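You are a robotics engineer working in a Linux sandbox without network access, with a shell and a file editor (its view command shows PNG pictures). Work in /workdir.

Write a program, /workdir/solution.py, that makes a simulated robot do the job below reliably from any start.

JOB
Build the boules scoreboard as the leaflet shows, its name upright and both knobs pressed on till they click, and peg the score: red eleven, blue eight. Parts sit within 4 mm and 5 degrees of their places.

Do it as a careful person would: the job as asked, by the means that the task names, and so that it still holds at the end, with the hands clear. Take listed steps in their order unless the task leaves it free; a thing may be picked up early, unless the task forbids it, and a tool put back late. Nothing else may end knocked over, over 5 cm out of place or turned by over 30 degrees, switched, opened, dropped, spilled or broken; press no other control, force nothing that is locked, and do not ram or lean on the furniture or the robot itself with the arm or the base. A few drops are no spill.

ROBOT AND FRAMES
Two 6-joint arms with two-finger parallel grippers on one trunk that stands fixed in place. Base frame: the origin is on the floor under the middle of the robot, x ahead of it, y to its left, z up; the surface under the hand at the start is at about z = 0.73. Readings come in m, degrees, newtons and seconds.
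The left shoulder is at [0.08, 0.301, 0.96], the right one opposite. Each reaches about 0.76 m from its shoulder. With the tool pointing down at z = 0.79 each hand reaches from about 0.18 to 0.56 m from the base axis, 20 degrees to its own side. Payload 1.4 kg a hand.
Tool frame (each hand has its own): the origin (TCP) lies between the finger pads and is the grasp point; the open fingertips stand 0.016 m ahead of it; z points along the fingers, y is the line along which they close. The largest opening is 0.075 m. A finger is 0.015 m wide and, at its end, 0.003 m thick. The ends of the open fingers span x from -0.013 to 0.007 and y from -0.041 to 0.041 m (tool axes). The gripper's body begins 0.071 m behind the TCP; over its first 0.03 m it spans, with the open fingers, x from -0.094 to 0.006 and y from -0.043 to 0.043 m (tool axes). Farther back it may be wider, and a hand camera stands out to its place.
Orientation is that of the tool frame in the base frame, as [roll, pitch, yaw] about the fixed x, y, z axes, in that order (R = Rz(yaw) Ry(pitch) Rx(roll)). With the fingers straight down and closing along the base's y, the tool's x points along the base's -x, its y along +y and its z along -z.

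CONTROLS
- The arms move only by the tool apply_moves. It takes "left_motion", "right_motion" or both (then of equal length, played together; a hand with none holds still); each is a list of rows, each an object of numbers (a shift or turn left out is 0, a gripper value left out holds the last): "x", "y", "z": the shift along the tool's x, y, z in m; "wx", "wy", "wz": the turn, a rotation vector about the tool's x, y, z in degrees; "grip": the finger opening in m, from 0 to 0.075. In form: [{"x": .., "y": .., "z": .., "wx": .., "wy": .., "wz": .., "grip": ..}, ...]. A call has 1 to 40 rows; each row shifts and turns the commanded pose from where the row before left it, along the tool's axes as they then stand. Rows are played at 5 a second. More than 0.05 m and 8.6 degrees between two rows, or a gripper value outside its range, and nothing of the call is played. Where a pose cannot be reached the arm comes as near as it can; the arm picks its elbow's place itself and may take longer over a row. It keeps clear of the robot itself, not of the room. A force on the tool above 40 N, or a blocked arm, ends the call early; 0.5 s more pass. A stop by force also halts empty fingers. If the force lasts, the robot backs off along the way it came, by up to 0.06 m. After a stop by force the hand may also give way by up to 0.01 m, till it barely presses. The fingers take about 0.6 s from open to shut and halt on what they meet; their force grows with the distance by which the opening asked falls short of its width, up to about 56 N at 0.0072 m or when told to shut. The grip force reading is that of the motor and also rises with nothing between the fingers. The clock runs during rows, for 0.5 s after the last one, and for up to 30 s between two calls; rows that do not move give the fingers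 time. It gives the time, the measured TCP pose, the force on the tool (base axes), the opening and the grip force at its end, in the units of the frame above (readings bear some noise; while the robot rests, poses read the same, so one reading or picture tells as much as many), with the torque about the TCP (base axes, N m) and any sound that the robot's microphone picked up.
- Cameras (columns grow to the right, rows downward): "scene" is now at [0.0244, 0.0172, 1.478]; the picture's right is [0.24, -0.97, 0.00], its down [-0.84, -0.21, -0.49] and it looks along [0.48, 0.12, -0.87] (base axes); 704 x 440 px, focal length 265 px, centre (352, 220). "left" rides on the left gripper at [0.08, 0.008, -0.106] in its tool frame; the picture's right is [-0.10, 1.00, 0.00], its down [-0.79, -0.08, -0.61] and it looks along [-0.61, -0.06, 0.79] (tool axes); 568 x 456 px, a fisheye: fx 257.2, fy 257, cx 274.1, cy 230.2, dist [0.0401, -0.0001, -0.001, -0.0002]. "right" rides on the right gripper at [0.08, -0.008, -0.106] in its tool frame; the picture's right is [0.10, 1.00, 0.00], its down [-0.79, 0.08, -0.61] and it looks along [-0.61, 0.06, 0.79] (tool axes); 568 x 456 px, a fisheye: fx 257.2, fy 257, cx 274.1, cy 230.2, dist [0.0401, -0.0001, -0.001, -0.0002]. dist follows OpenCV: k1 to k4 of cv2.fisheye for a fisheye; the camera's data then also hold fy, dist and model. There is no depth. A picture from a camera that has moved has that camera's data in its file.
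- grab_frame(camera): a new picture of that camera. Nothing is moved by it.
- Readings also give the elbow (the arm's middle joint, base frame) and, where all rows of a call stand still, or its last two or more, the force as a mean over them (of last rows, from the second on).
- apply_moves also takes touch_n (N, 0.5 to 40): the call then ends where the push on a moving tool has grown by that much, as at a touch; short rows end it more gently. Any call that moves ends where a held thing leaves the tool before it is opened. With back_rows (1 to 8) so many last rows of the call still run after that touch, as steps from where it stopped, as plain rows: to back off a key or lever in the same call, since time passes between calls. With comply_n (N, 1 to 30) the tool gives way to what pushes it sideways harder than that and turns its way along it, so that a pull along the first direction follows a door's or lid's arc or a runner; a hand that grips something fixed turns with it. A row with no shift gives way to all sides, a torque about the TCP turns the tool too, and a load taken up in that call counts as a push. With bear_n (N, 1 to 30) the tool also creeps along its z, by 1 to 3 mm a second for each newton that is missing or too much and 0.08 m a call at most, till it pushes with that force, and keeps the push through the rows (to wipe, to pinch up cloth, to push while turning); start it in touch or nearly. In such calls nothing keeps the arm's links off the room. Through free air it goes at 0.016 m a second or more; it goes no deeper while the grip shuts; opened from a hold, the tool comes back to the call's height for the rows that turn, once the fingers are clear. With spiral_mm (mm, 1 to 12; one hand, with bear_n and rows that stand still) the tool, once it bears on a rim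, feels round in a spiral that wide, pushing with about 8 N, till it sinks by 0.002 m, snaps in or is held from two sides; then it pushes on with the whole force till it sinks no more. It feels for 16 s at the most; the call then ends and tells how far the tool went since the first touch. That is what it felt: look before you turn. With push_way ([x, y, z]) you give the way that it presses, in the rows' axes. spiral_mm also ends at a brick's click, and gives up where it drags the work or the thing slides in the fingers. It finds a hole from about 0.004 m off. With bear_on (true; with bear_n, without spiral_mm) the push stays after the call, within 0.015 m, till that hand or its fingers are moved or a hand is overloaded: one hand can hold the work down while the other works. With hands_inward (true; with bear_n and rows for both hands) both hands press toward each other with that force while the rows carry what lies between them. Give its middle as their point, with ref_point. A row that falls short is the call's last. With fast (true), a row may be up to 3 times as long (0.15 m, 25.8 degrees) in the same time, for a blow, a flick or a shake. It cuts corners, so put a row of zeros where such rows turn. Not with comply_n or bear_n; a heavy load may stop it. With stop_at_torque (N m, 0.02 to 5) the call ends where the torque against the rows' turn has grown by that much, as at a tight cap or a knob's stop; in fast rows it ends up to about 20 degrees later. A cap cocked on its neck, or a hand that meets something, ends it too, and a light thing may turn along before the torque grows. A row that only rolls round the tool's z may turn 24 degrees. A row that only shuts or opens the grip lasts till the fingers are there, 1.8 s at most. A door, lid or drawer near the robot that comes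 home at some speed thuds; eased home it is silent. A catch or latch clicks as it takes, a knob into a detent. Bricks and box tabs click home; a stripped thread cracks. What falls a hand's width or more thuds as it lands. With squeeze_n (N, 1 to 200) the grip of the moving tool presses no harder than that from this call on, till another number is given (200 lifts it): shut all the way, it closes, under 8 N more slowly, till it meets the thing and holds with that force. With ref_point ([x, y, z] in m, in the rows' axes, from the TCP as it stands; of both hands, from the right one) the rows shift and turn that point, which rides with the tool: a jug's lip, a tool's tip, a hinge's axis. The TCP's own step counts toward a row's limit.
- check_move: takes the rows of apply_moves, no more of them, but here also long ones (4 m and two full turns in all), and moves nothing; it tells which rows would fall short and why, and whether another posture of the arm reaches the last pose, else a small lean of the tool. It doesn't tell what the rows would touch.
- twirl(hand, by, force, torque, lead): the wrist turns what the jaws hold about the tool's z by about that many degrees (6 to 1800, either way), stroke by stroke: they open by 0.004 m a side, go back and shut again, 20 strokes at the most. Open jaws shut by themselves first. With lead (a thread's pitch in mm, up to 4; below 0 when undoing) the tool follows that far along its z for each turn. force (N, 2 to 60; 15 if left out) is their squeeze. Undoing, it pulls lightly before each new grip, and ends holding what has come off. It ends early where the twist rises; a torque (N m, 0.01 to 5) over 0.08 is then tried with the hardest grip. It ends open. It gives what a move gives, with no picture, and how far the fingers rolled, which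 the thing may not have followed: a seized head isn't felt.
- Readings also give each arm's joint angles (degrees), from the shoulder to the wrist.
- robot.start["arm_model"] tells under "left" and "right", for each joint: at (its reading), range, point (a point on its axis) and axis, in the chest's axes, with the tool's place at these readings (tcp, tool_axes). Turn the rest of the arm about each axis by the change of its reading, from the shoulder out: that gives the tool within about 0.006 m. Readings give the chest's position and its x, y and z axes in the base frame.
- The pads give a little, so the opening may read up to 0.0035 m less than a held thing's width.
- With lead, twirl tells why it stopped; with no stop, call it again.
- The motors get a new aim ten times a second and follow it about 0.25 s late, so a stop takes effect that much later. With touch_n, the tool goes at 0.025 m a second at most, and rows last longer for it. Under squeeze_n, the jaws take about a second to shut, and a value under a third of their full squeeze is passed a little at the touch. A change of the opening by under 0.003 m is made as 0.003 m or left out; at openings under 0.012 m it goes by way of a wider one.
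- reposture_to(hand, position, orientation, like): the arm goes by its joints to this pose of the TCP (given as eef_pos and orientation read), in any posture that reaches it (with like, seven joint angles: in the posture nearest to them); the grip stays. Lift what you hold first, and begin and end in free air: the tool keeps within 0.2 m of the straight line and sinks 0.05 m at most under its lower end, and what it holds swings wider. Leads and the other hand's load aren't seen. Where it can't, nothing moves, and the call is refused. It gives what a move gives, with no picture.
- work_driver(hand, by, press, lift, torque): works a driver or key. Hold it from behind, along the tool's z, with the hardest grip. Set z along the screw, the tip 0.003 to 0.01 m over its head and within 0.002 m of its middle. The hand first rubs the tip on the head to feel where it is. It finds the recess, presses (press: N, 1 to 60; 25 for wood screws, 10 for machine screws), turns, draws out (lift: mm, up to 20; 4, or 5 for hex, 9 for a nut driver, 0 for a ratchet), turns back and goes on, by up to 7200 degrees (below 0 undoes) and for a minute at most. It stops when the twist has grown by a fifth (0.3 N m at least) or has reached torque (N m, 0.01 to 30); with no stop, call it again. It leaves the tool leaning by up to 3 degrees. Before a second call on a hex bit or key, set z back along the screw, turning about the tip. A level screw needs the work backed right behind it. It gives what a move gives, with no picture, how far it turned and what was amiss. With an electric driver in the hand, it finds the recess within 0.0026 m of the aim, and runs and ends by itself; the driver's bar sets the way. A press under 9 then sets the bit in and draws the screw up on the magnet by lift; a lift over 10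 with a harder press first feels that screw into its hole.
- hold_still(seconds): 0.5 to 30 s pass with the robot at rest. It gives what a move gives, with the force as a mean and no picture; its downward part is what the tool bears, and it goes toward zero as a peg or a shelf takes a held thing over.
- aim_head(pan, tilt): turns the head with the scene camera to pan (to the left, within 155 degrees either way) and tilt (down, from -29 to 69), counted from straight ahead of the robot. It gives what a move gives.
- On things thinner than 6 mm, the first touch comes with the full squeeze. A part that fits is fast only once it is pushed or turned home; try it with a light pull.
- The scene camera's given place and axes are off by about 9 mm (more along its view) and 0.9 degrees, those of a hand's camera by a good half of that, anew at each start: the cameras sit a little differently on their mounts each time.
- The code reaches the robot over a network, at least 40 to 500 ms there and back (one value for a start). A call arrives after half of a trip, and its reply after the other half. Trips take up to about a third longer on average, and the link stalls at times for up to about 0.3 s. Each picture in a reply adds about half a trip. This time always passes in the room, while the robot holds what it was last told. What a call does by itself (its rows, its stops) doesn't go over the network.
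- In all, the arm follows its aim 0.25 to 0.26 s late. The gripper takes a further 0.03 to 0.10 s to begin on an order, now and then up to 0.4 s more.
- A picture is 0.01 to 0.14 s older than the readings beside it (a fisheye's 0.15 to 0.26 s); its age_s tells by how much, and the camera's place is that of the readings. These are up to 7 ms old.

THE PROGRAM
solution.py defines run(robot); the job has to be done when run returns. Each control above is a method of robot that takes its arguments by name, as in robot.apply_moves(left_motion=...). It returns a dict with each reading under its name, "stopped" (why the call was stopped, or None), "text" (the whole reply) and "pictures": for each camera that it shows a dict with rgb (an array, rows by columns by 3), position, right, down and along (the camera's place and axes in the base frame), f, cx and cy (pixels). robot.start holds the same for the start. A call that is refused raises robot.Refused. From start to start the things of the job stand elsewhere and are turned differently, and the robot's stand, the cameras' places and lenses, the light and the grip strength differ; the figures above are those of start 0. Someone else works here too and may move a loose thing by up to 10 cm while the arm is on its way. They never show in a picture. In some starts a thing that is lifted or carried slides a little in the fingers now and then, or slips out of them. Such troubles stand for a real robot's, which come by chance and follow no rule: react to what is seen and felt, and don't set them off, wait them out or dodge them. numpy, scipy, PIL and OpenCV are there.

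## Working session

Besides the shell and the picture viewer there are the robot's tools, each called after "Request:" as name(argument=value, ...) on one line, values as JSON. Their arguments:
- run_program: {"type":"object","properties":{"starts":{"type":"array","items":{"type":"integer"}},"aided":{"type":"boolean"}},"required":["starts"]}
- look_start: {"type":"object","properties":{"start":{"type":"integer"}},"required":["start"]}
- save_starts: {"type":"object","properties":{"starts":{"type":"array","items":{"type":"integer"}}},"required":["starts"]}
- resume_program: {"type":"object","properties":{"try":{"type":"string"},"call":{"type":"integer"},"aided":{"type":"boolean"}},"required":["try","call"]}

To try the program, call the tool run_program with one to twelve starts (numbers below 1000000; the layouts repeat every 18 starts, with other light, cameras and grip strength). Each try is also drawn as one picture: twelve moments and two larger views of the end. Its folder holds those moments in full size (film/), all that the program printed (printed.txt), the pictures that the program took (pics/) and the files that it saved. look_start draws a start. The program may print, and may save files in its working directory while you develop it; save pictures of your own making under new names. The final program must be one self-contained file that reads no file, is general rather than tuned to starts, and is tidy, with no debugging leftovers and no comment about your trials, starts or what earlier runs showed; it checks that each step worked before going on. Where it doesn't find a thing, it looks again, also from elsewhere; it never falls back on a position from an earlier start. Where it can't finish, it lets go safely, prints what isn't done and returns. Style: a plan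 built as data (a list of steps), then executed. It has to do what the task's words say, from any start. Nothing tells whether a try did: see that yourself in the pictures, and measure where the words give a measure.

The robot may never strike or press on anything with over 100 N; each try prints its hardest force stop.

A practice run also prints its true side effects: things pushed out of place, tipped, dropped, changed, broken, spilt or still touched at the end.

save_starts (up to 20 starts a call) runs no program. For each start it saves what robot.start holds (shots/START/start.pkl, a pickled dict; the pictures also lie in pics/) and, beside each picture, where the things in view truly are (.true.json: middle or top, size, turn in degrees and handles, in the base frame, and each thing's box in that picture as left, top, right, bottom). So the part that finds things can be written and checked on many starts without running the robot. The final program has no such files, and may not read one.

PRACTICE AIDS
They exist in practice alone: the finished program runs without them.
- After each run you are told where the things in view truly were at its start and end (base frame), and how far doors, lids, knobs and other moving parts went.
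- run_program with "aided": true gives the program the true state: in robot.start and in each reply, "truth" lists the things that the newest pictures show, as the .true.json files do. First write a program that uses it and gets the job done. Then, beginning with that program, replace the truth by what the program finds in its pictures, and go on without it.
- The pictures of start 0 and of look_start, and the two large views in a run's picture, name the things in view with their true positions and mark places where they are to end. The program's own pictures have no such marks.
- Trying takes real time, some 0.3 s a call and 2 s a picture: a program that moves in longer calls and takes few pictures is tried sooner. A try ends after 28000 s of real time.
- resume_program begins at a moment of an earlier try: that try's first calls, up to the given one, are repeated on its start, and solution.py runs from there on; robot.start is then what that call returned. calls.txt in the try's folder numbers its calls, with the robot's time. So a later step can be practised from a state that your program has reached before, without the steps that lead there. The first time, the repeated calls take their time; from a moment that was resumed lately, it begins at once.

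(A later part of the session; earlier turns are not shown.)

View /workdir/pics/sc0.png

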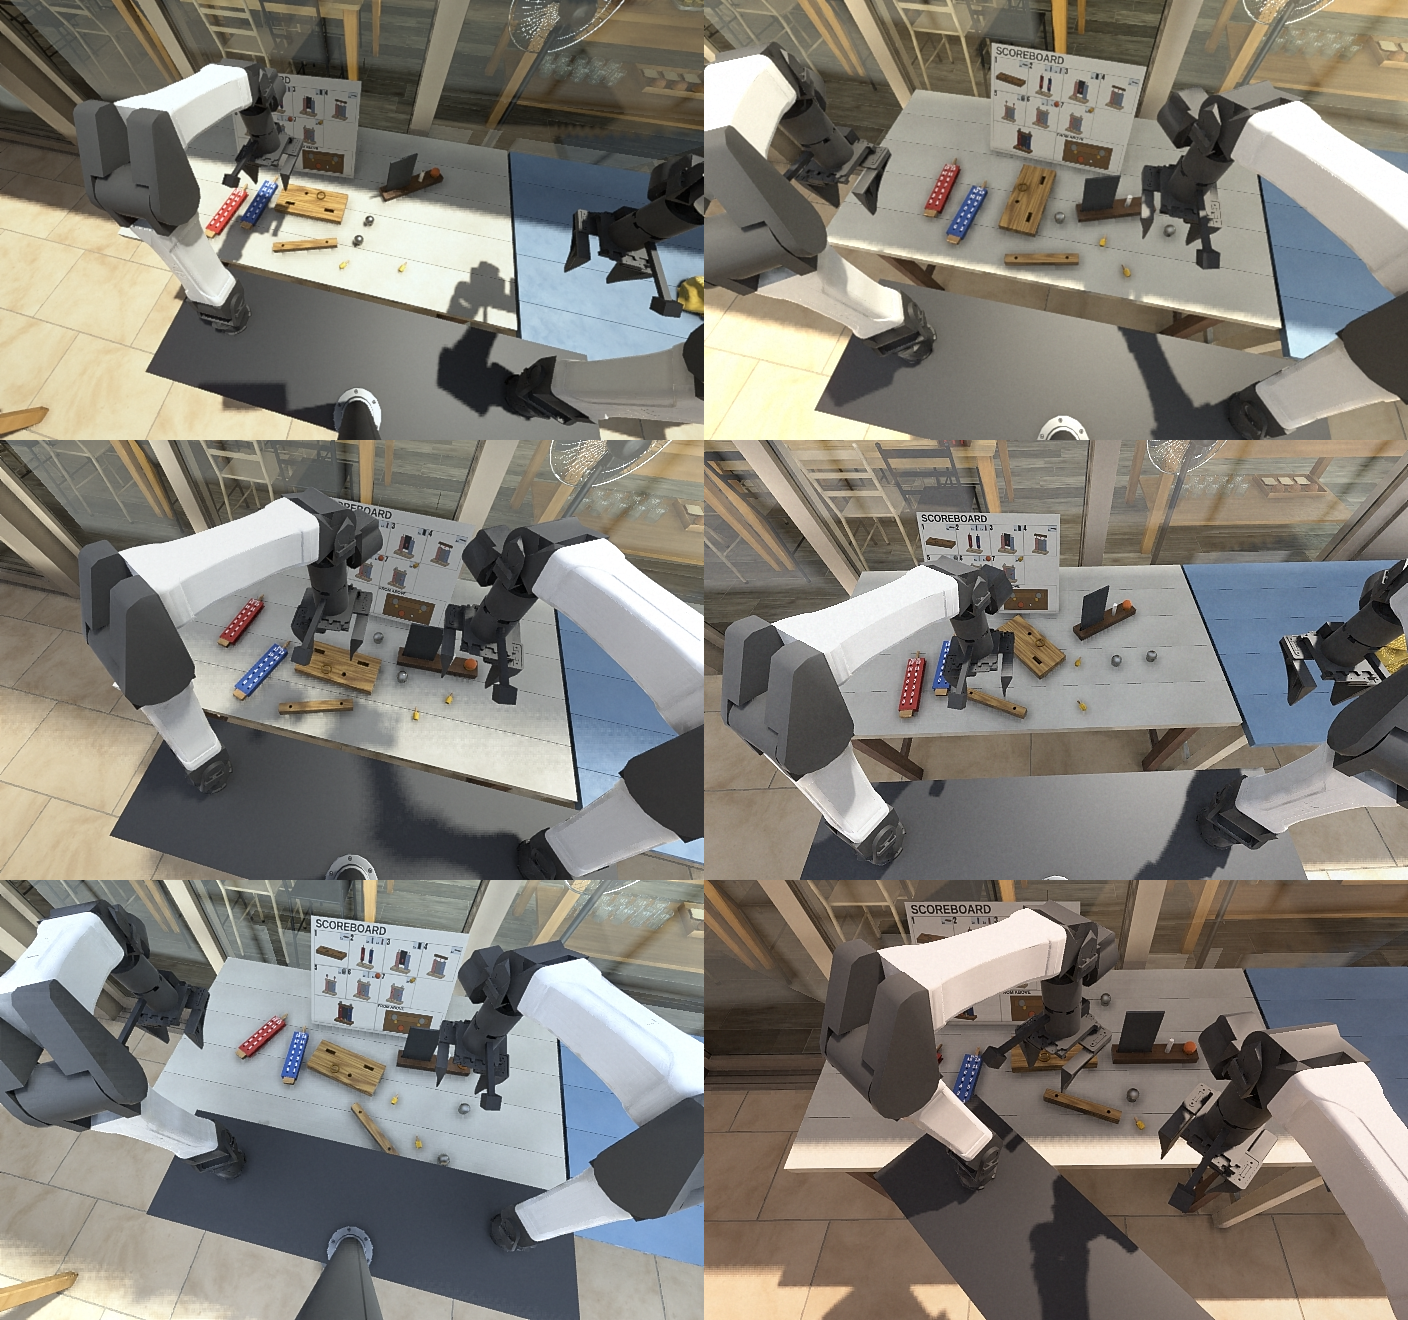

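Request:
look_start(start=1)

```text
clock: 0.0
left_eef_pos: [0.2546, 0.4677, 0.9956]
left_orientation: [179.4, 0.0, 180.0]
left_force: [-0.2, -0.2, 0.4]
left_moment: [0.02, 0.01, 0.0]
left_finger_gap: 0.075
left_gripper_force: 0.2
left_joint angles: [-34.8, 4.0, 0.0, 96.9, 78.8, 90.5, -34.7]
left_elbow: [0.0921, 0.3219, 1.2231]
right_eef_pos: [0.3057, -0.128, 0.9955]
right_orientation: [-179.9, -0.7, -179.8]
right_force: [-0.3, -0.1, 0.0]
right_moment: [0.0, -0.01, 0.04]
right_finger_gap: 0.075
right_gripper_force: 0.0
right_joint angles: [30.6, 15.0, 0.0, 84.2, 81.6, 89.7, 30.4]
right_elbow: [0.1361, -0.2551, 1.2151]
chest position: [0.0, -0.0001, 0.9601]
chest axes: [[1.0, 0.0, 0.0], [0.0, 1.0, 0.0], [0.0, 0.0, 1.0]]
head pan, tilt: [11.0, 60.6]
pictures: runs/002_start1/pics/000_scene.png, runs/002_start1/pics/000_right.png, runs/002_start1/pics/000_left.png
```

```bash
cd /workdir; python3 -c "
from PIL import Image
a=Image.open('shots/1/pics/000_scene.png').crop((270,30,460,190)).resize((1330,1120),Image.LANCZOS); a.save('pics/a.png')
"
```

```text
(no output)
```

View /workdir/pics/a.png

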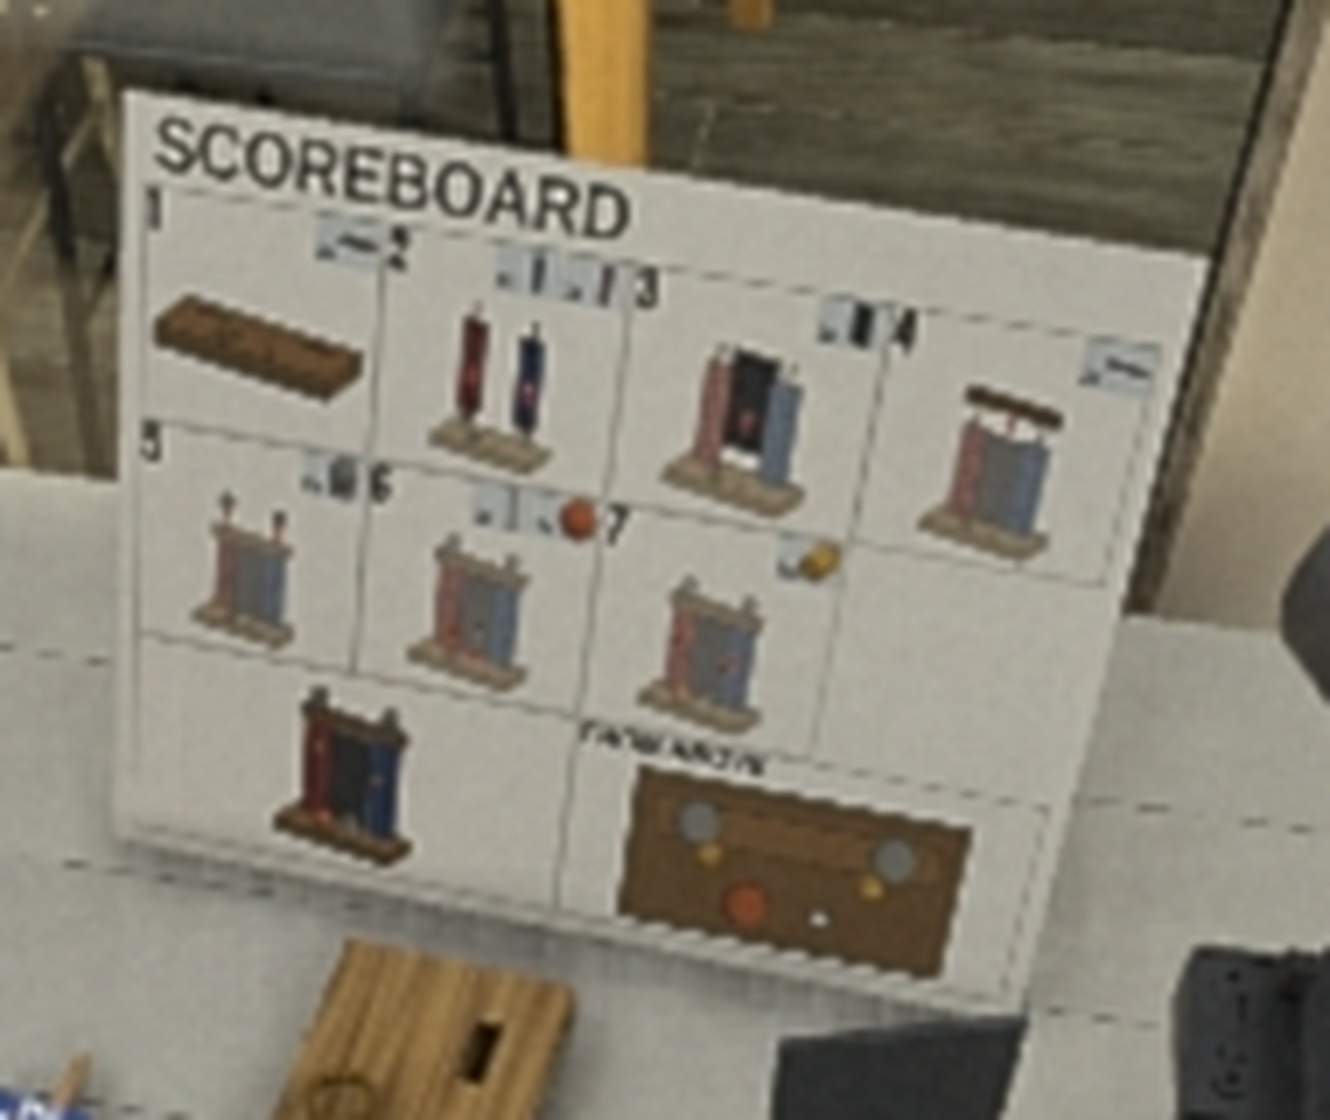

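```bash
mkdir -p /workdir/dev && cd /workdir/dev && cat > kin.py <<'EOF'
import math
import time

import cv2
import numpy as np
from scipy.optimize import least_squares
from scipy.spatial.transform import Rotation

X, Y, Z = np.eye(3)


def unit(v):
    v = np.asarray(v, float)
    return v / np.linalg.norm(v)


def rotvec(v):
    """Rotation matrix of a rotation vector in radians."""
    return cv2.Rodrigues(np.asarray(v, float))[0]


def turn(axis, degrees):
    return rotvec(unit(axis) * math.radians(degrees))


def logrot(R):
    return Rotation.from_matrix(R[:3, :3]).as_rotvec()


def pose(R=None, p=(0, 0, 0)):
    T = np.eye(4)
    if R is not None:
        T[:3, :3] = R
    T[:3, 3] = p
    return T


def shift(x=0.0, y=0.0, z=0.0):
    return pose(None, (x, y, z))


def inv(T):
    return pose(T[:3, :3].T, -T[:3, :3].T @ T[:3, 3])


def apply(T, points):
    return np.asarray(points, float) @ T[:3, :3].T + T[:3, 3]


def tool_axes(yaw=0.0, lean=0.0, roll=0.0):
    """Fingers down, leant forward by lean, headed along yaw, and rolled about themselves."""
    return turn(Z, yaw) @ turn(Y, -lean) @ np.diag([-1.0, 1.0, -1.0]) @ turn(Z, roll)


class Chain:
    """The kinematics of one arm."""
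    USED = [0, 1, 3, 4, 5, 6]

    def __init__(self, start, hand):
        m = start["arm_model"][hand]
        chest = pose(np.array(start["chest axes"]).T, start["chest position"])
        self.at = np.array(m["at"])[self.USED]
        self.low, self.high = np.array(m["range"])[self.USED].T
        self.points = apply(chest, np.array(m["point"])[self.USED])
        self.axes = np.array([unit(chest[:3, :3] @ m["axis"][i]) for i in self.USED])
        self.tcp = chest @ pose(Rotation.from_matrix(np.array(m["tool_axes"]).T).as_matrix(), m["tcp"])

    def frames(self, q):
        """The tool's pose, and each joint's axis and point."""
        T, axes, points = np.eye(4), [], []
        for a, p, d in zip(self.axes, self.points, np.radians(q - self.at)):
            axes.append(T[:3, :3] @ a)
            points.append(T[:3, :3] @ p + T[:3, 3])
            R = rotvec(a * d)
            T = T @ pose(R, p - R @ p)
        return T @ self.tcp, np.array(axes), np.array(points)

    def fk(self, q):
        return self.frames(q)[0]

    def jacobian(self, q):
        T, axes, points = self.frames(q)
        return T, np.vstack([np.cross(axes, T[:3, 3] - points).T, axes.T])

    def ik(self, T, seed=None):
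        """Joint angles for a pose, limits left aside; None where it is out of reach."""
        q = np.array(self.at if seed is None else seed, float)
        for _ in range(60):
            F, J = self.jacobian(q)
            e = np.r_[T[:3, 3] - F[:3, 3], logrot(T[:3, :3] @ F[:3, :3].T)]
            if np.abs(e).max() < 1e-5:
                return q
            step = np.degrees(np.linalg.solve(J.T @ J + 1e-6 * np.eye(6), J.T @ e))
            q += step * min(1.0, 25.0 / np.abs(step).max())
        return None

    def margin(self, q):
        return -99.0 if q is None else float(min((q - self.low).min(), (self.high - q).min()))
EOF
cat > t1.py <<'EOF'
from kin import *
import pickle
s=pickle.load(open('../shots/0/start.pkl','rb'))
c=Chain(s,'left')
np.set_printoptions(precision=4,suppress=True,linewidth=200)
T,a,p=c.frames(np.array([0,0,90,0,90,0.]))
print(T);print(a);print(p)
c2=Chain(s,'right')
T,a,p=c2.frames(np.array([0,0,90,0,90,0.]))
print(T);print(a);print(p)
for lean in [-45,-30,-15,0,15,30,45,60,75,90]:
    print('lean',lean)
    for z in [0.745,0.80,0.85,0.9,0.95,1.0,1.05,1.1,1.15]:
        ok=[r for r in np.arange(0.05,0.85,0.01) if c.margin(c.ik(pose(tool_axes(0,lean),(0.06+r,0.3,z)),[0,20,90,60-lean,90,0]))>3]
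        print('   z',z, (round(min(ok),2),round(max(ok),2)) if ok else None,end=';')
    print()
EOF
python3 t1.py | sed 's/np.float64//g'
```

```text
[[-0.     -0.0001  1.      0.5653]
 [-0.      1.      0.0001  0.2999]
 [-1.     -0.     -0.      1.2399]
 [ 0.      0.      0.      1.    ]]
[[ 0.      0.     -1.    ]
 [-0.0001  1.      0.    ]
 [-0.0001  1.     -0.    ]
 [-0.0001  1.     -0.    ]
 [ 0.0001  0.      1.    ]
 [-1.     -0.0001 -0.    ]]
[[0.0599 0.2999 0.919 ]
 [0.0799 0.2998 0.9599]
 [0.0799 0.2999 1.2239]
 [0.3249 0.2999 1.2839]
 [0.3989 0.2999 1.3234]
 [0.4342 0.2999 1.2839]]
[[ 0.      0.0001  1.      0.5652]
 [ 0.0001  1.     -0.0001 -0.3002]
 [-1.      0.0001  0.      1.24  ]
 [ 0.      0.      0.      1.    ]]
[[ 0.      0.      1.    ]
 [ 0.      1.      0.    ]
 [ 0.      1.      0.    ]
 [ 0.      1.      0.    ]
 [ 0.0001 -0.     -1.    ]
 [ 1.     -0.      0.    ]]
[[ 0.0599 -0.3001  0.919 ]
 [ 0.0799 -0.3     0.9599]
 [ 0.0799 -0.3     1.2239]
 [ 0.3249 -0.3001  1.284 ]
 [ 0.3989 -0.3002  1.3235]
 [ 0.4342 -0.3001  1.2839]]
lean -45
   z 0.745 ((0.05), (0.27));   z 0.8 ((0.05), (0.25));   z 0.85 ((0.05), (0.21));   z 0.9 ((0.05), (0.15));   z 0.95 None;   z 1.0 None;   z 1.05 None;   z 1.1 None;   z 1.15 None;
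lean -30
   z 0.745 ((0.05), (0.35));   z 0.8 ((0.05), (0.33));   z 0.85 ((0.05), (0.3));   z 0.9 ((0.05), (0.24));   z 0.95 None;   z 1.0 None;   z 1.05 None;   z 1.1 None;   z 1.15 None;
lean -15
   z 0.745 ((0.05), (0.42));   z 0.8 ((0.05), (0.41));   z 0.85 ((0.05), (0.39));   z 0.9 ((0.05), (0.35));   z 0.95 ((0.06), (0.27));   z 1.0 None;   z 1.05 None;   z 1.1 None;   z 1.15 None;
lean 0
   z 0.745 ((0.08), (0.49));   z 0.8 ((0.05), (0.48));   z 0.85 ((0.05), (0.47));   z 0.9 ((0.05), (0.44));   z 0.95 ((0.05), (0.4));   z 1.0 ((0.12), (0.33));   z 1.05 None;   z 1.1 None;   z 1.15 None;
lean 15
   z 0.745 ((0.14), (0.55));   z 0.8 ((0.1), (0.54));   z 0.85 ((0.05), (0.53));   z 0.9 ((0.05), (0.52));   z 0.95 ((0.05), (0.49));   z 1.0 ((0.08), (0.46));   z 1.05 ((0.15), (0.39));   z 1.1 None;   z 1.15 None;
lean 30
   z 0.745 ((0.2), (0.61));   z 0.8 ((0.18), (0.61));   z 0.85 ((0.08), (0.6));   z 0.9 ((0.05), (0.58));   z 0.95 ((0.05), (0.56));   z 1.0 ((0.06), (0.54));   z 1.05 ((0.1), (0.5));   z 1.1 ((0.15), (0.45));   z 1.15 ((0.27), (0.32));
lean 45
   z 0.745 ((0.26), (0.67));   z 0.8 ((0.25), (0.67));   z 0.85 ((0.2), (0.66));   z 0.9 ((0.12), (0.65));   z 0.95 ((0.09), (0.63));   z 1.0 ((0.05), (0.61));   z 1.05 ((0.06), (0.58));   z 1.1 ((0.09), (0.54));   z 1.15 ((0.13), (0.49));
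lean 60
   z 0.745 ((0.34), (0.71));   z 0.8 ((0.31), (0.72));   z 0.85 ((0.3), (0.72));   z 0.9 ((0.19), (0.71));   z 0.95 ((0.17), (0.7));   z 1.0 ((0.13), (0.68));   z 1.05 ((0.06), (0.65));   z 1.1 ((0.05), (0.62));   z 1.15 ((0.06), (0.58));
lean 75
   z 0.745 ((0.49), (0.74));   z 0.8 ((0.44), (0.75));   z 0.85 ((0.36), (0.75));   z 0.9 ((0.33), (0.75));   z 0.95 ((0.27), (0.74));   z 1.0 ((0.2), (0.73));   z 1.05 ((0.17), (0.71));   z 1.1 ((0.1), (0.69));   z 1.15 ((0.05), (0.66));
lean 90
   z 0.745 ((0.6), (0.74));   z 0.8 ((0.58), (0.76));   z 0.85 ((0.55), (0.77));   z 0.9 ((0.49), (0.77));   z 0.95 ((0.36), (0.77));   z 1.0 ((0.32), (0.76));   z 1.05 ((0.23), (0.75));   z 1.1 ((0.2), (0.74));   z 1.15 ((0.14), (0.72));
```

```bash
cd /workdir/dev && cat > ex1.py <<'EOF'

def rpy(R):
    return [float(v) for v in Rotation.from_matrix(R[:3,:3]).as_euler('xyz', degrees=True)]

def cam_tool(start, hand):
    p = start['pictures'][hand]
    C = pose(np.array([p['right'], p['down'], p['along']]).T, p['position'])
    T = pose(Rotation.from_euler('xyz', start[hand+'_orientation'], degrees=True).as_matrix(), start[hand+'_eef_pos'])
    return inv(T) @ C

def run(robot):
    import os, pickle
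    print(os.getcwd(), os.listdir('.'), dir(robot))
    s = robot.start
    print(s.get('truth'))
    def go(hand, T, shot=True):
        t0=time.time()
        try:
            r = robot.reposture_to(hand=hand, position=[float(v) for v in T[:3,3]], orientation=rpy(T))
        except robot.Refused as e:
            print('refused', e); return
        t1=time.time()
        print(hand, T[:3,3].round(4), np.round(rpy(T),1), '->', r[hand+'_eef_pos'], r[hand+'_orientation'], r['stopped'], r['clock'], t1-t0)
        if shot:
            robot.hold_still(seconds=0.5)
            r = robot.grab_frame(camera=hand)
            print(list(r.keys()), time.time()-t1)
        return r
    def view(hand, target, dist, yaw, lean, roll=0):
        R = tool_axes(yaw, lean, roll)
        C = cam_tool(s, hand)
        d = R @ C[:3,:3] @ unit([0,-0.45,1])
        return pose(R, np.array(target) - dist*d - R @ C[:3,3])
    r = robot.apply_moves(left_motion=[{'z':-0.01}])
    print(r['text']); print(list(r['pictures']))
    r = robot.apply_moves(left_motion=[{'z':0.0}])
    print(r['text']); print(list(r['pictures']))
    r = robot.grab_frame(camera='scene'); print(r)
    go('right', pose(tool_axes(-20,0),(0.28,-0.42,0.98)), False)
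    for y in (0.32,0.22,0.12):
        go('left', view('left',(0.73,y,0.93),0.2,-10,50))
    for y in (0.3,0.15):
        go('left', view('left',(0.70,y,0.82),0.22,-10,35))
    go('left', view('left',(0.49,0.2,0.75),0.2,-10,0))
    go('left', view('left',(0.45,0.41,0.75),0.2,0,-10))
    go('left', view('left',(0.53,0.41,0.75),0.15,0,10))
    go('left', view('left',(0.35,0.38,0.75),0.15,0,10))
    go('left', view('left',(0.316,0.121,0.75),0.15,-20,25))
    go('left', pose(tool_axes(20,0),(0.28,0.42,0.98)), False)
    go('right', view('right',(0.5,-0.05,0.8),0.22,25,30))
    go('right', view('right',(0.36,-0.07,0.74),0.15,25,0))
    go('right', view('right',(0.463,-0.2,0.74),0.14,0,20))
EOF
cat kin.py ex1.py > ../solution.py
```

```text
(no output)
```

Request:
run_program(starts=[1], aided=true)

```text
start 1: the program ran to its end; ended at 36 s after 38 calls; force stops 1, the hardest at 65 N; side effects: none; picture: runs/003_start1/film.png
truly, at the start (base frame, m): scoreboard foot middle [0.491, 0.198, 0.745], turned 176.0 degrees; red score post middle [0.492, 0.458, 0.739], turned -90.0 degrees; score peg middle [0.33, -0.094, 0.737], turned -55.0 degrees; blue score post middle [0.426, 0.358, 0.739], turned -97.0 degrees; score peg middle [0.403, -0.03, 0.737], turned -103.0 degrees; slate middle [0.489, 0.002, 0.816], turned -71.0 degrees; chalk stick middle [0.517, -0.08, 0.766], turned -71.0 degrees; jack ball middle [0.534, -0.131, 0.767], turned -71.0 degrees; name bar middle [0.316, 0.121, 0.742], turned 101.0 degrees; ball knob middle [0.446, 0.099, 0.747], turned 117.0 degrees; ball knob middle [0.463, -0.2, 0.747], turned 147.0 degrees; slate holder middle [0.506, -0.05, 0.743], turned -71.0 degrees
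truly, at the end (base frame, m): scoreboard foot middle [0.491, 0.198, 0.745], turned 176.0 degrees; red score post middle [0.492, 0.458, 0.739], turned -90.0 degrees; score peg middle [0.33, -0.094, 0.737], turned -55.0 degrees; blue score post middle [0.426, 0.358, 0.739], turned -97.0 degrees; score peg middle [0.403, -0.03, 0.737], turned -103.0 degrees; slate middle [0.485, 0.002, 0.816], turned -71.0 degrees; chalk stick middle [0.516, -0.08, 0.766], turned -71.0 degrees; jack ball middle [0.534, -0.131, 0.767], turned -71.0 degrees; name bar middle [0.316, 0.121, 0.742], turned 101.0 degrees; ball knob middle [0.446, 0.099, 0.747], turned 117.0 degrees; ball knob middle [0.463, -0.2, 0.747], turned 147.0 degrees; slate holder middle [0.506, -0.05, 0.743], turned -71.0 degrees; scoreboard leaflet middle [0.741, 0.152, 0.863], turned -94.0 degrees
], shape=(440, 704, 3), dtype=uint8)}}}
right [ 0.28 -0.42  0.98] [180.   0. 160.] -> [0.2824, -0.4205, 0.9786] [-179.6, -0.2, 160.0] None 3.7 1.2684519290924072
left [0.6844 0.3246 1.0109] [180.  50. 170.] -> [0.6853, 0.3252, 1.0172] [178.9, 51.0, 169.4] None 5.5 1.261366367340088
['stopped', 'text', 'taken', 'truth', 'pictures'] 2.2151191234588623
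left [0.6844 0.2246 1.0109] [180.  50. 170.] -> [0.6826, 0.2189, 1.0167] [-179.9, 50.5, 169.5] None 8.1 0.8479905128479004
['stopped', 'text', 'taken', 'truth', 'pictures'] 2.304159164428711
refused it found no way there; nothing moved
left [0.6619 0.3037 0.9233] [180.  35. 170.] -> [0.6605, 0.3045, 0.9178] [-179.8, 34.3, 170.6] None 11.1 0.8212242126464844
['stopped', 'text', 'taken', 'truth', 'pictures'] 1.9885058403015137
refused it found no way there; nothing moved
left [0.5215 0.191  0.8371] [180.   0. 170.] -> [0.5194, 0.1833, 0.836] [-179.4, -0.1, 169.1] None 14.2 0.8577063083648682
['stopped', 'text', 'taken', 'truth', 'pictures'] 2.292778730392456
refused it found no way there; nothing moved
left [0.5668 0.4055 0.7955] [180.  10. 180.] -> [0.5668, 0.4168, 0.7924] [179.7, 10.1, -178.5] None 17.3 0.8933863639831543
['stopped', 'text', 'taken', 'truth', 'pictures'] 1.8551440238952637
left [0.3868 0.3755 0.7955] [180.  10. 180.] -> [0.3848, 0.3746, 0.7918] [180.0, 8.9, -179.8] None 20.7 1.2762835025787354
['stopped', 'text', 'taken', 'truth', 'pictures'] 1.9149482250213623
left [0.3368 0.1086 0.8035] [180.  25. 160.] -> [0.3366, 0.1088, 0.8012] [179.9, 24.3, 160.2] None 23.8 1.071220874786377
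['stopped', 'text', 'taken', 'truth', 'pictures'] 1.9960522651672363
left [0.28 0.42 0.98] [-180.    0. -160.] -> [0.279, 0.4202, 0.9754] [179.6, -1.0, -159.9] None 27.2 1.2457952499389648
right [ 0.4724 -0.06    0.9078] [ 180.   30. -155.] -> [0.4688, -0.0593, 0.9102] [-180.0, 29.9, -154.5] None 28.8 1.372666835784912
['stopped', 'text', 'taken', 'truth', 'pictures'] 2.248032331466675
right [ 0.3989 -0.0473  0.7799] [ 180.    0. -155.] -> [0.432, -0.0336, 0.8128] [178.6, 9.5, -155.6] stopped (right hand): the force on the tool passed its limit at 65 N (the readings are from after the stop); the commanded pose is now the measured one 31.8 1.6341352462768555
['stopped', 'text', 'taken', 'truth', 'pictures'] 2.687066078186035
right [ 0.497  -0.1956  0.7845] [180.  20. 180.] -> [0.4964, -0.199, 0.7771] [-179.6, 19.0, -179.9] None 34.6 1.3901774883270264
['stopped', 'text', 'taken', 'truth', 'pictures'] 2.861514091491699
```

```bash
cd /workdir/runs/003_start1; ls -R . | head -70; head -c 6000 printed.txt | cut -c1-700; cat calls.txt | head -20 | cut -c1-300
```

```text
.:
calls.txt
film
film.png
pics
printed.txt
solution.py

./film:
00_0s.png
01_2s.png
02_2s.png
03_8s.png
04_14s.png
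05_14s.png
06_21s.png
07_21s.png
08_27s.png
09_33s.png
10_33s.png
11_36s.png

./pics:
000_left.json
000_left.png
000_right.json
000_right.png
000_scene.json
000_scene.png
003_scene.json
003_scene.png
007_left.json
007_left.png
011_left.json
011_left.png
015_left.json
015_left.png
020_left.json
020_left.png
024_left.json
024_left.png
028_left.json
028_left.png
031_left.json
031_left.png
036_right.json
036_right.png
040_right.json
040_right.png
043_right.json
043_right.png
/workdir/runs/003_start1 ['.link', 'solution.py', 'printed.txt', 'pics'] ['Refused', '__class__', '__delattr__', '__dict__', '__dir__', '__doc__', '__eq__', '__firstlineno__', '__format__', '__ge__', '__getattr__', '__getattribute__', '__getstate__', '__gt__', '__hash__', '__init__', '__init_subclass__', '__le__', '__lt__', '__module__', '__ne__', '__new__', '__reduce__', '__reduce_ex__', '__repr__', '__setattr__', '__sizeof__', '__static_attributes__', '__str__', '__subclasshook__', '__weakref__', '_answer', '_n', 'start']
[{'name': 'scoreboard foot', 'centre': [0.491, 0.198, 0.745], 'size': [0.22, 0.104, 0.031], 'yaw': 176.0, 'tilt': 0, 'foot_top_z': [0.73, 0.761]}, {'name': 'red score post', 'centre': [0.492, 0.458, 0.739], 'size': [0.046, 0.018, 0.217], 'yaw': -90.0, 'tilt': 90, 'foot_top_z': [0.73, 0.748]}, {'name': 'score peg', 'centre': [0.33, -0.094, 0.737], 'size': [0.014, 0.014, 0.034], 'yaw': -55.0, 'tilt': 90, 'foot_top_z': [0.73, 0.744]}, {'name': 'blue score post', 'centre': [0.426, 0.358, 0.739], 'size': [0.046, 0.018, 0.217], 'yaw': -97.0, 'tilt': 90, 'foot_top_z': [0.73, 0.748]}, {'name': 'score peg', 'centre': [0.403, -0.03, 0.737], 'size': [0.014, 0.014, 0.034], 'yaw': -103.0, 'tilt': 90, 'fo
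clock: 0.8
left_eef_pos: [0.2542, 0.4671, 1.0042]
left_orientation: [179.4, -0.1, 180.0]
left_force: [-2.8, -1.6, -2.2]
left_moment: [0.03, -0.06, 0.07]
left_finger_gap: 0.075
left_gripper_force: 0.0
left_joint angles: [-34.7, 4.1, 0.0, 94.9, 80.8, 90.5, -34.7]
left_elbow: [0.0921, 0.3219, 1.2231]
right_eef_pos: [0.3057, -0.1281, 0.9955]
right_orientation: [-179.9, -0.8, -179.8]
right_force: [-0.9, 0.7, 0.4]
right_moment: [-0.03, 0.0, -0.01]
right_finger_gap: 0.075
right_gripper_force: 0.0
right_joint angles: [30.6, 15.0, 0.0, 84.2, 81.6, 89.7, 30.4]
right_elbow: [0.1361, -0.2551, 1.2151]
left joints allow a turn about the tool's z of: [80.0, -160.0]
chest position: [0.0, -0.0001, 0.9601]
chest axes: [[1.0, 0.0, 0.0], [0.0, 1.0, 0.0], [0.0, 0.0, 1.0]]
head pan, tilt: [11.0, 60.6]
[]
clock: 1.8
left_eef_pos: [0.2543, 0.4671, 1.0042]
left_orientation: [179.4, -0.1, 180.0]
left_force: [-0.9, -1.0, -1.2]
left_mean force: [-1.88, -1.13, -1.97]
left_moment: [-0.01, -0.03, -0.01]
left_finger_gap: 0.075
left_gripper_force: 0.0
left_joint angles: [-34.7, 4.0, 0.0, 94.9, 80.8, 90.5, -34.7]
left_elbow: [0.0921, 0.3219, 1.2231]
right_eef_pos: [0.3057, -0.1281, 0.9955]
right_orientation: [-179.9, -0.8, -179.8]
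right_force: [-0.2, -0.5, 0.4]
right_mean force: [0.07, 0.38, 0.39]
right_moment: [0.02, 0.01, 0.04]
right_finger_gap: 0.075
right_gripper_force: 0.2
right_joint angles: [30.6, 15.0, 0.0, 84.2, 81.6, 89.7, 30.4]
right_elbow: [0.1361, -0.2551, 1.2151]
left joints allow a turn about the tool's z of: [80.0, -160.0]
chest position: [0.0, -0.0001, 0.9601]
chest axes: [[1.0, 0.0, 0.0], [0.0, 1.0, 0.0], [0.0, 0.0, 1.0]]
head pan, tilt: [11.0, 60.6]
[]
{'stopped': None, 'text': 'taken', 'taken': '', 'truth': [{'name': 'scoreboard foot', 'centre': [0.491, 0.198, 0.745], 'size': [0.22, 0.104, 0.031], 'yaw': 176.0, 'tilt': 0, 'foot_top_z': [0.73, 0.761]}, {'name': 'red score post', 'centre': [0.492, 0.458, 0.739], 'size': [0.046, 0.018, 0.217], 'yaw': -90.0, 'tilt': 90, 'foot_top_z': [0.73, 0.748]}, {'name': 'score peg', 'centre': [0.33, -0.094, 0.737], 'size': [0.014, 0.014, 0.034], 'yaw': -55.0, 'tilt': 90, 'foot_top_z': [0.73, 0.744]}, {'name': 'blue score post', 'centre': [0.426, 0.358, 0.739], 'size': [0.046, 0.018, 0.217], 'yaw': -97.0, 'tilt': 90, 'foot_top_z': [0.73, 0.748]}, {'name': 'score peg', 'centre': [0.403, -0.03, 0.737], 'siz
        [109, 109,  96],
        [111, 109, 
1 0.8 s apply_moves
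2 1.8 s apply_moves
3 2.0 s grab_frame
4 3.7 s reposture_to
5 5.5 s reposture_to
6 6.7 s hold_still
7 6.9 s grab_frame
8 8.1 s reposture_to
9 9.4 s hold_still
10 9.6 s grab_frame
11 11.1 s reposture_to
12 12.3 s hold_still
13 12.6 s grab_frame
14 14.2 s reposture_to
15 15.4 s hold_still
16 15.6 s grab_frame
17 17.3 s reposture_to
18 18.5 s hold_still
19 18.8 s grab_frame
20 20.7 s reposture_to
```

```bash
cd /workdir/dev; cat > mont.py <<'EOF'
#!/usr/bin/env python3
"""mont.py out cols scale files...  (hand pictures are turned upright)"""
import sys
from PIL import Image, ImageDraw
out,cols,sc=sys.argv[1],int(sys.argv[2]),float(sys.argv[3])
ims=[]
for f in sys.argv[4:]:
    crop=None
    if '@' in f:
        f,c=f.split('@'); crop=tuple(map(int,c.split(',')))
    im=Image.open(f).convert('RGB')
    if crop: im=im.crop(crop)
    if f.endswith(('_left.png','_right.png')): im=im.rotate(180)
    im=im.resize((int(im.width*sc),int(im.height*sc)),Image.LANCZOS)
    ImageDraw.Draw(im).text((2,2),f.split('/')[-1],fill=(255,0,255))
    ims.append(im)
w=max(i.width for i in ims);h=max(i.height for i in ims)
W=Image.new('RGB',(w*min(cols,len(ims)),h*((len(ims)+cols-1)//cols)))
for k,i in enumerate(ims): W.paste(i,(w*(k%cols),h*(k//cols)))
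W.save(out if '/' in out else '/workdir/pics/'+out)
EOF
chmod +x mont.py; P=../runs/003_start1/pics; ./mont.py a.png 2 1.5 $P/007_left.png $P/011_left.png $P/015_left.png $P/020_left.png;  ./mont.py b.png 2 1.5 $P/024_left.png $P/028_left.png $P/031_left.png $P/036_right.png $P/040_right.png $P/043_right.png
```

```text
(no output)
```

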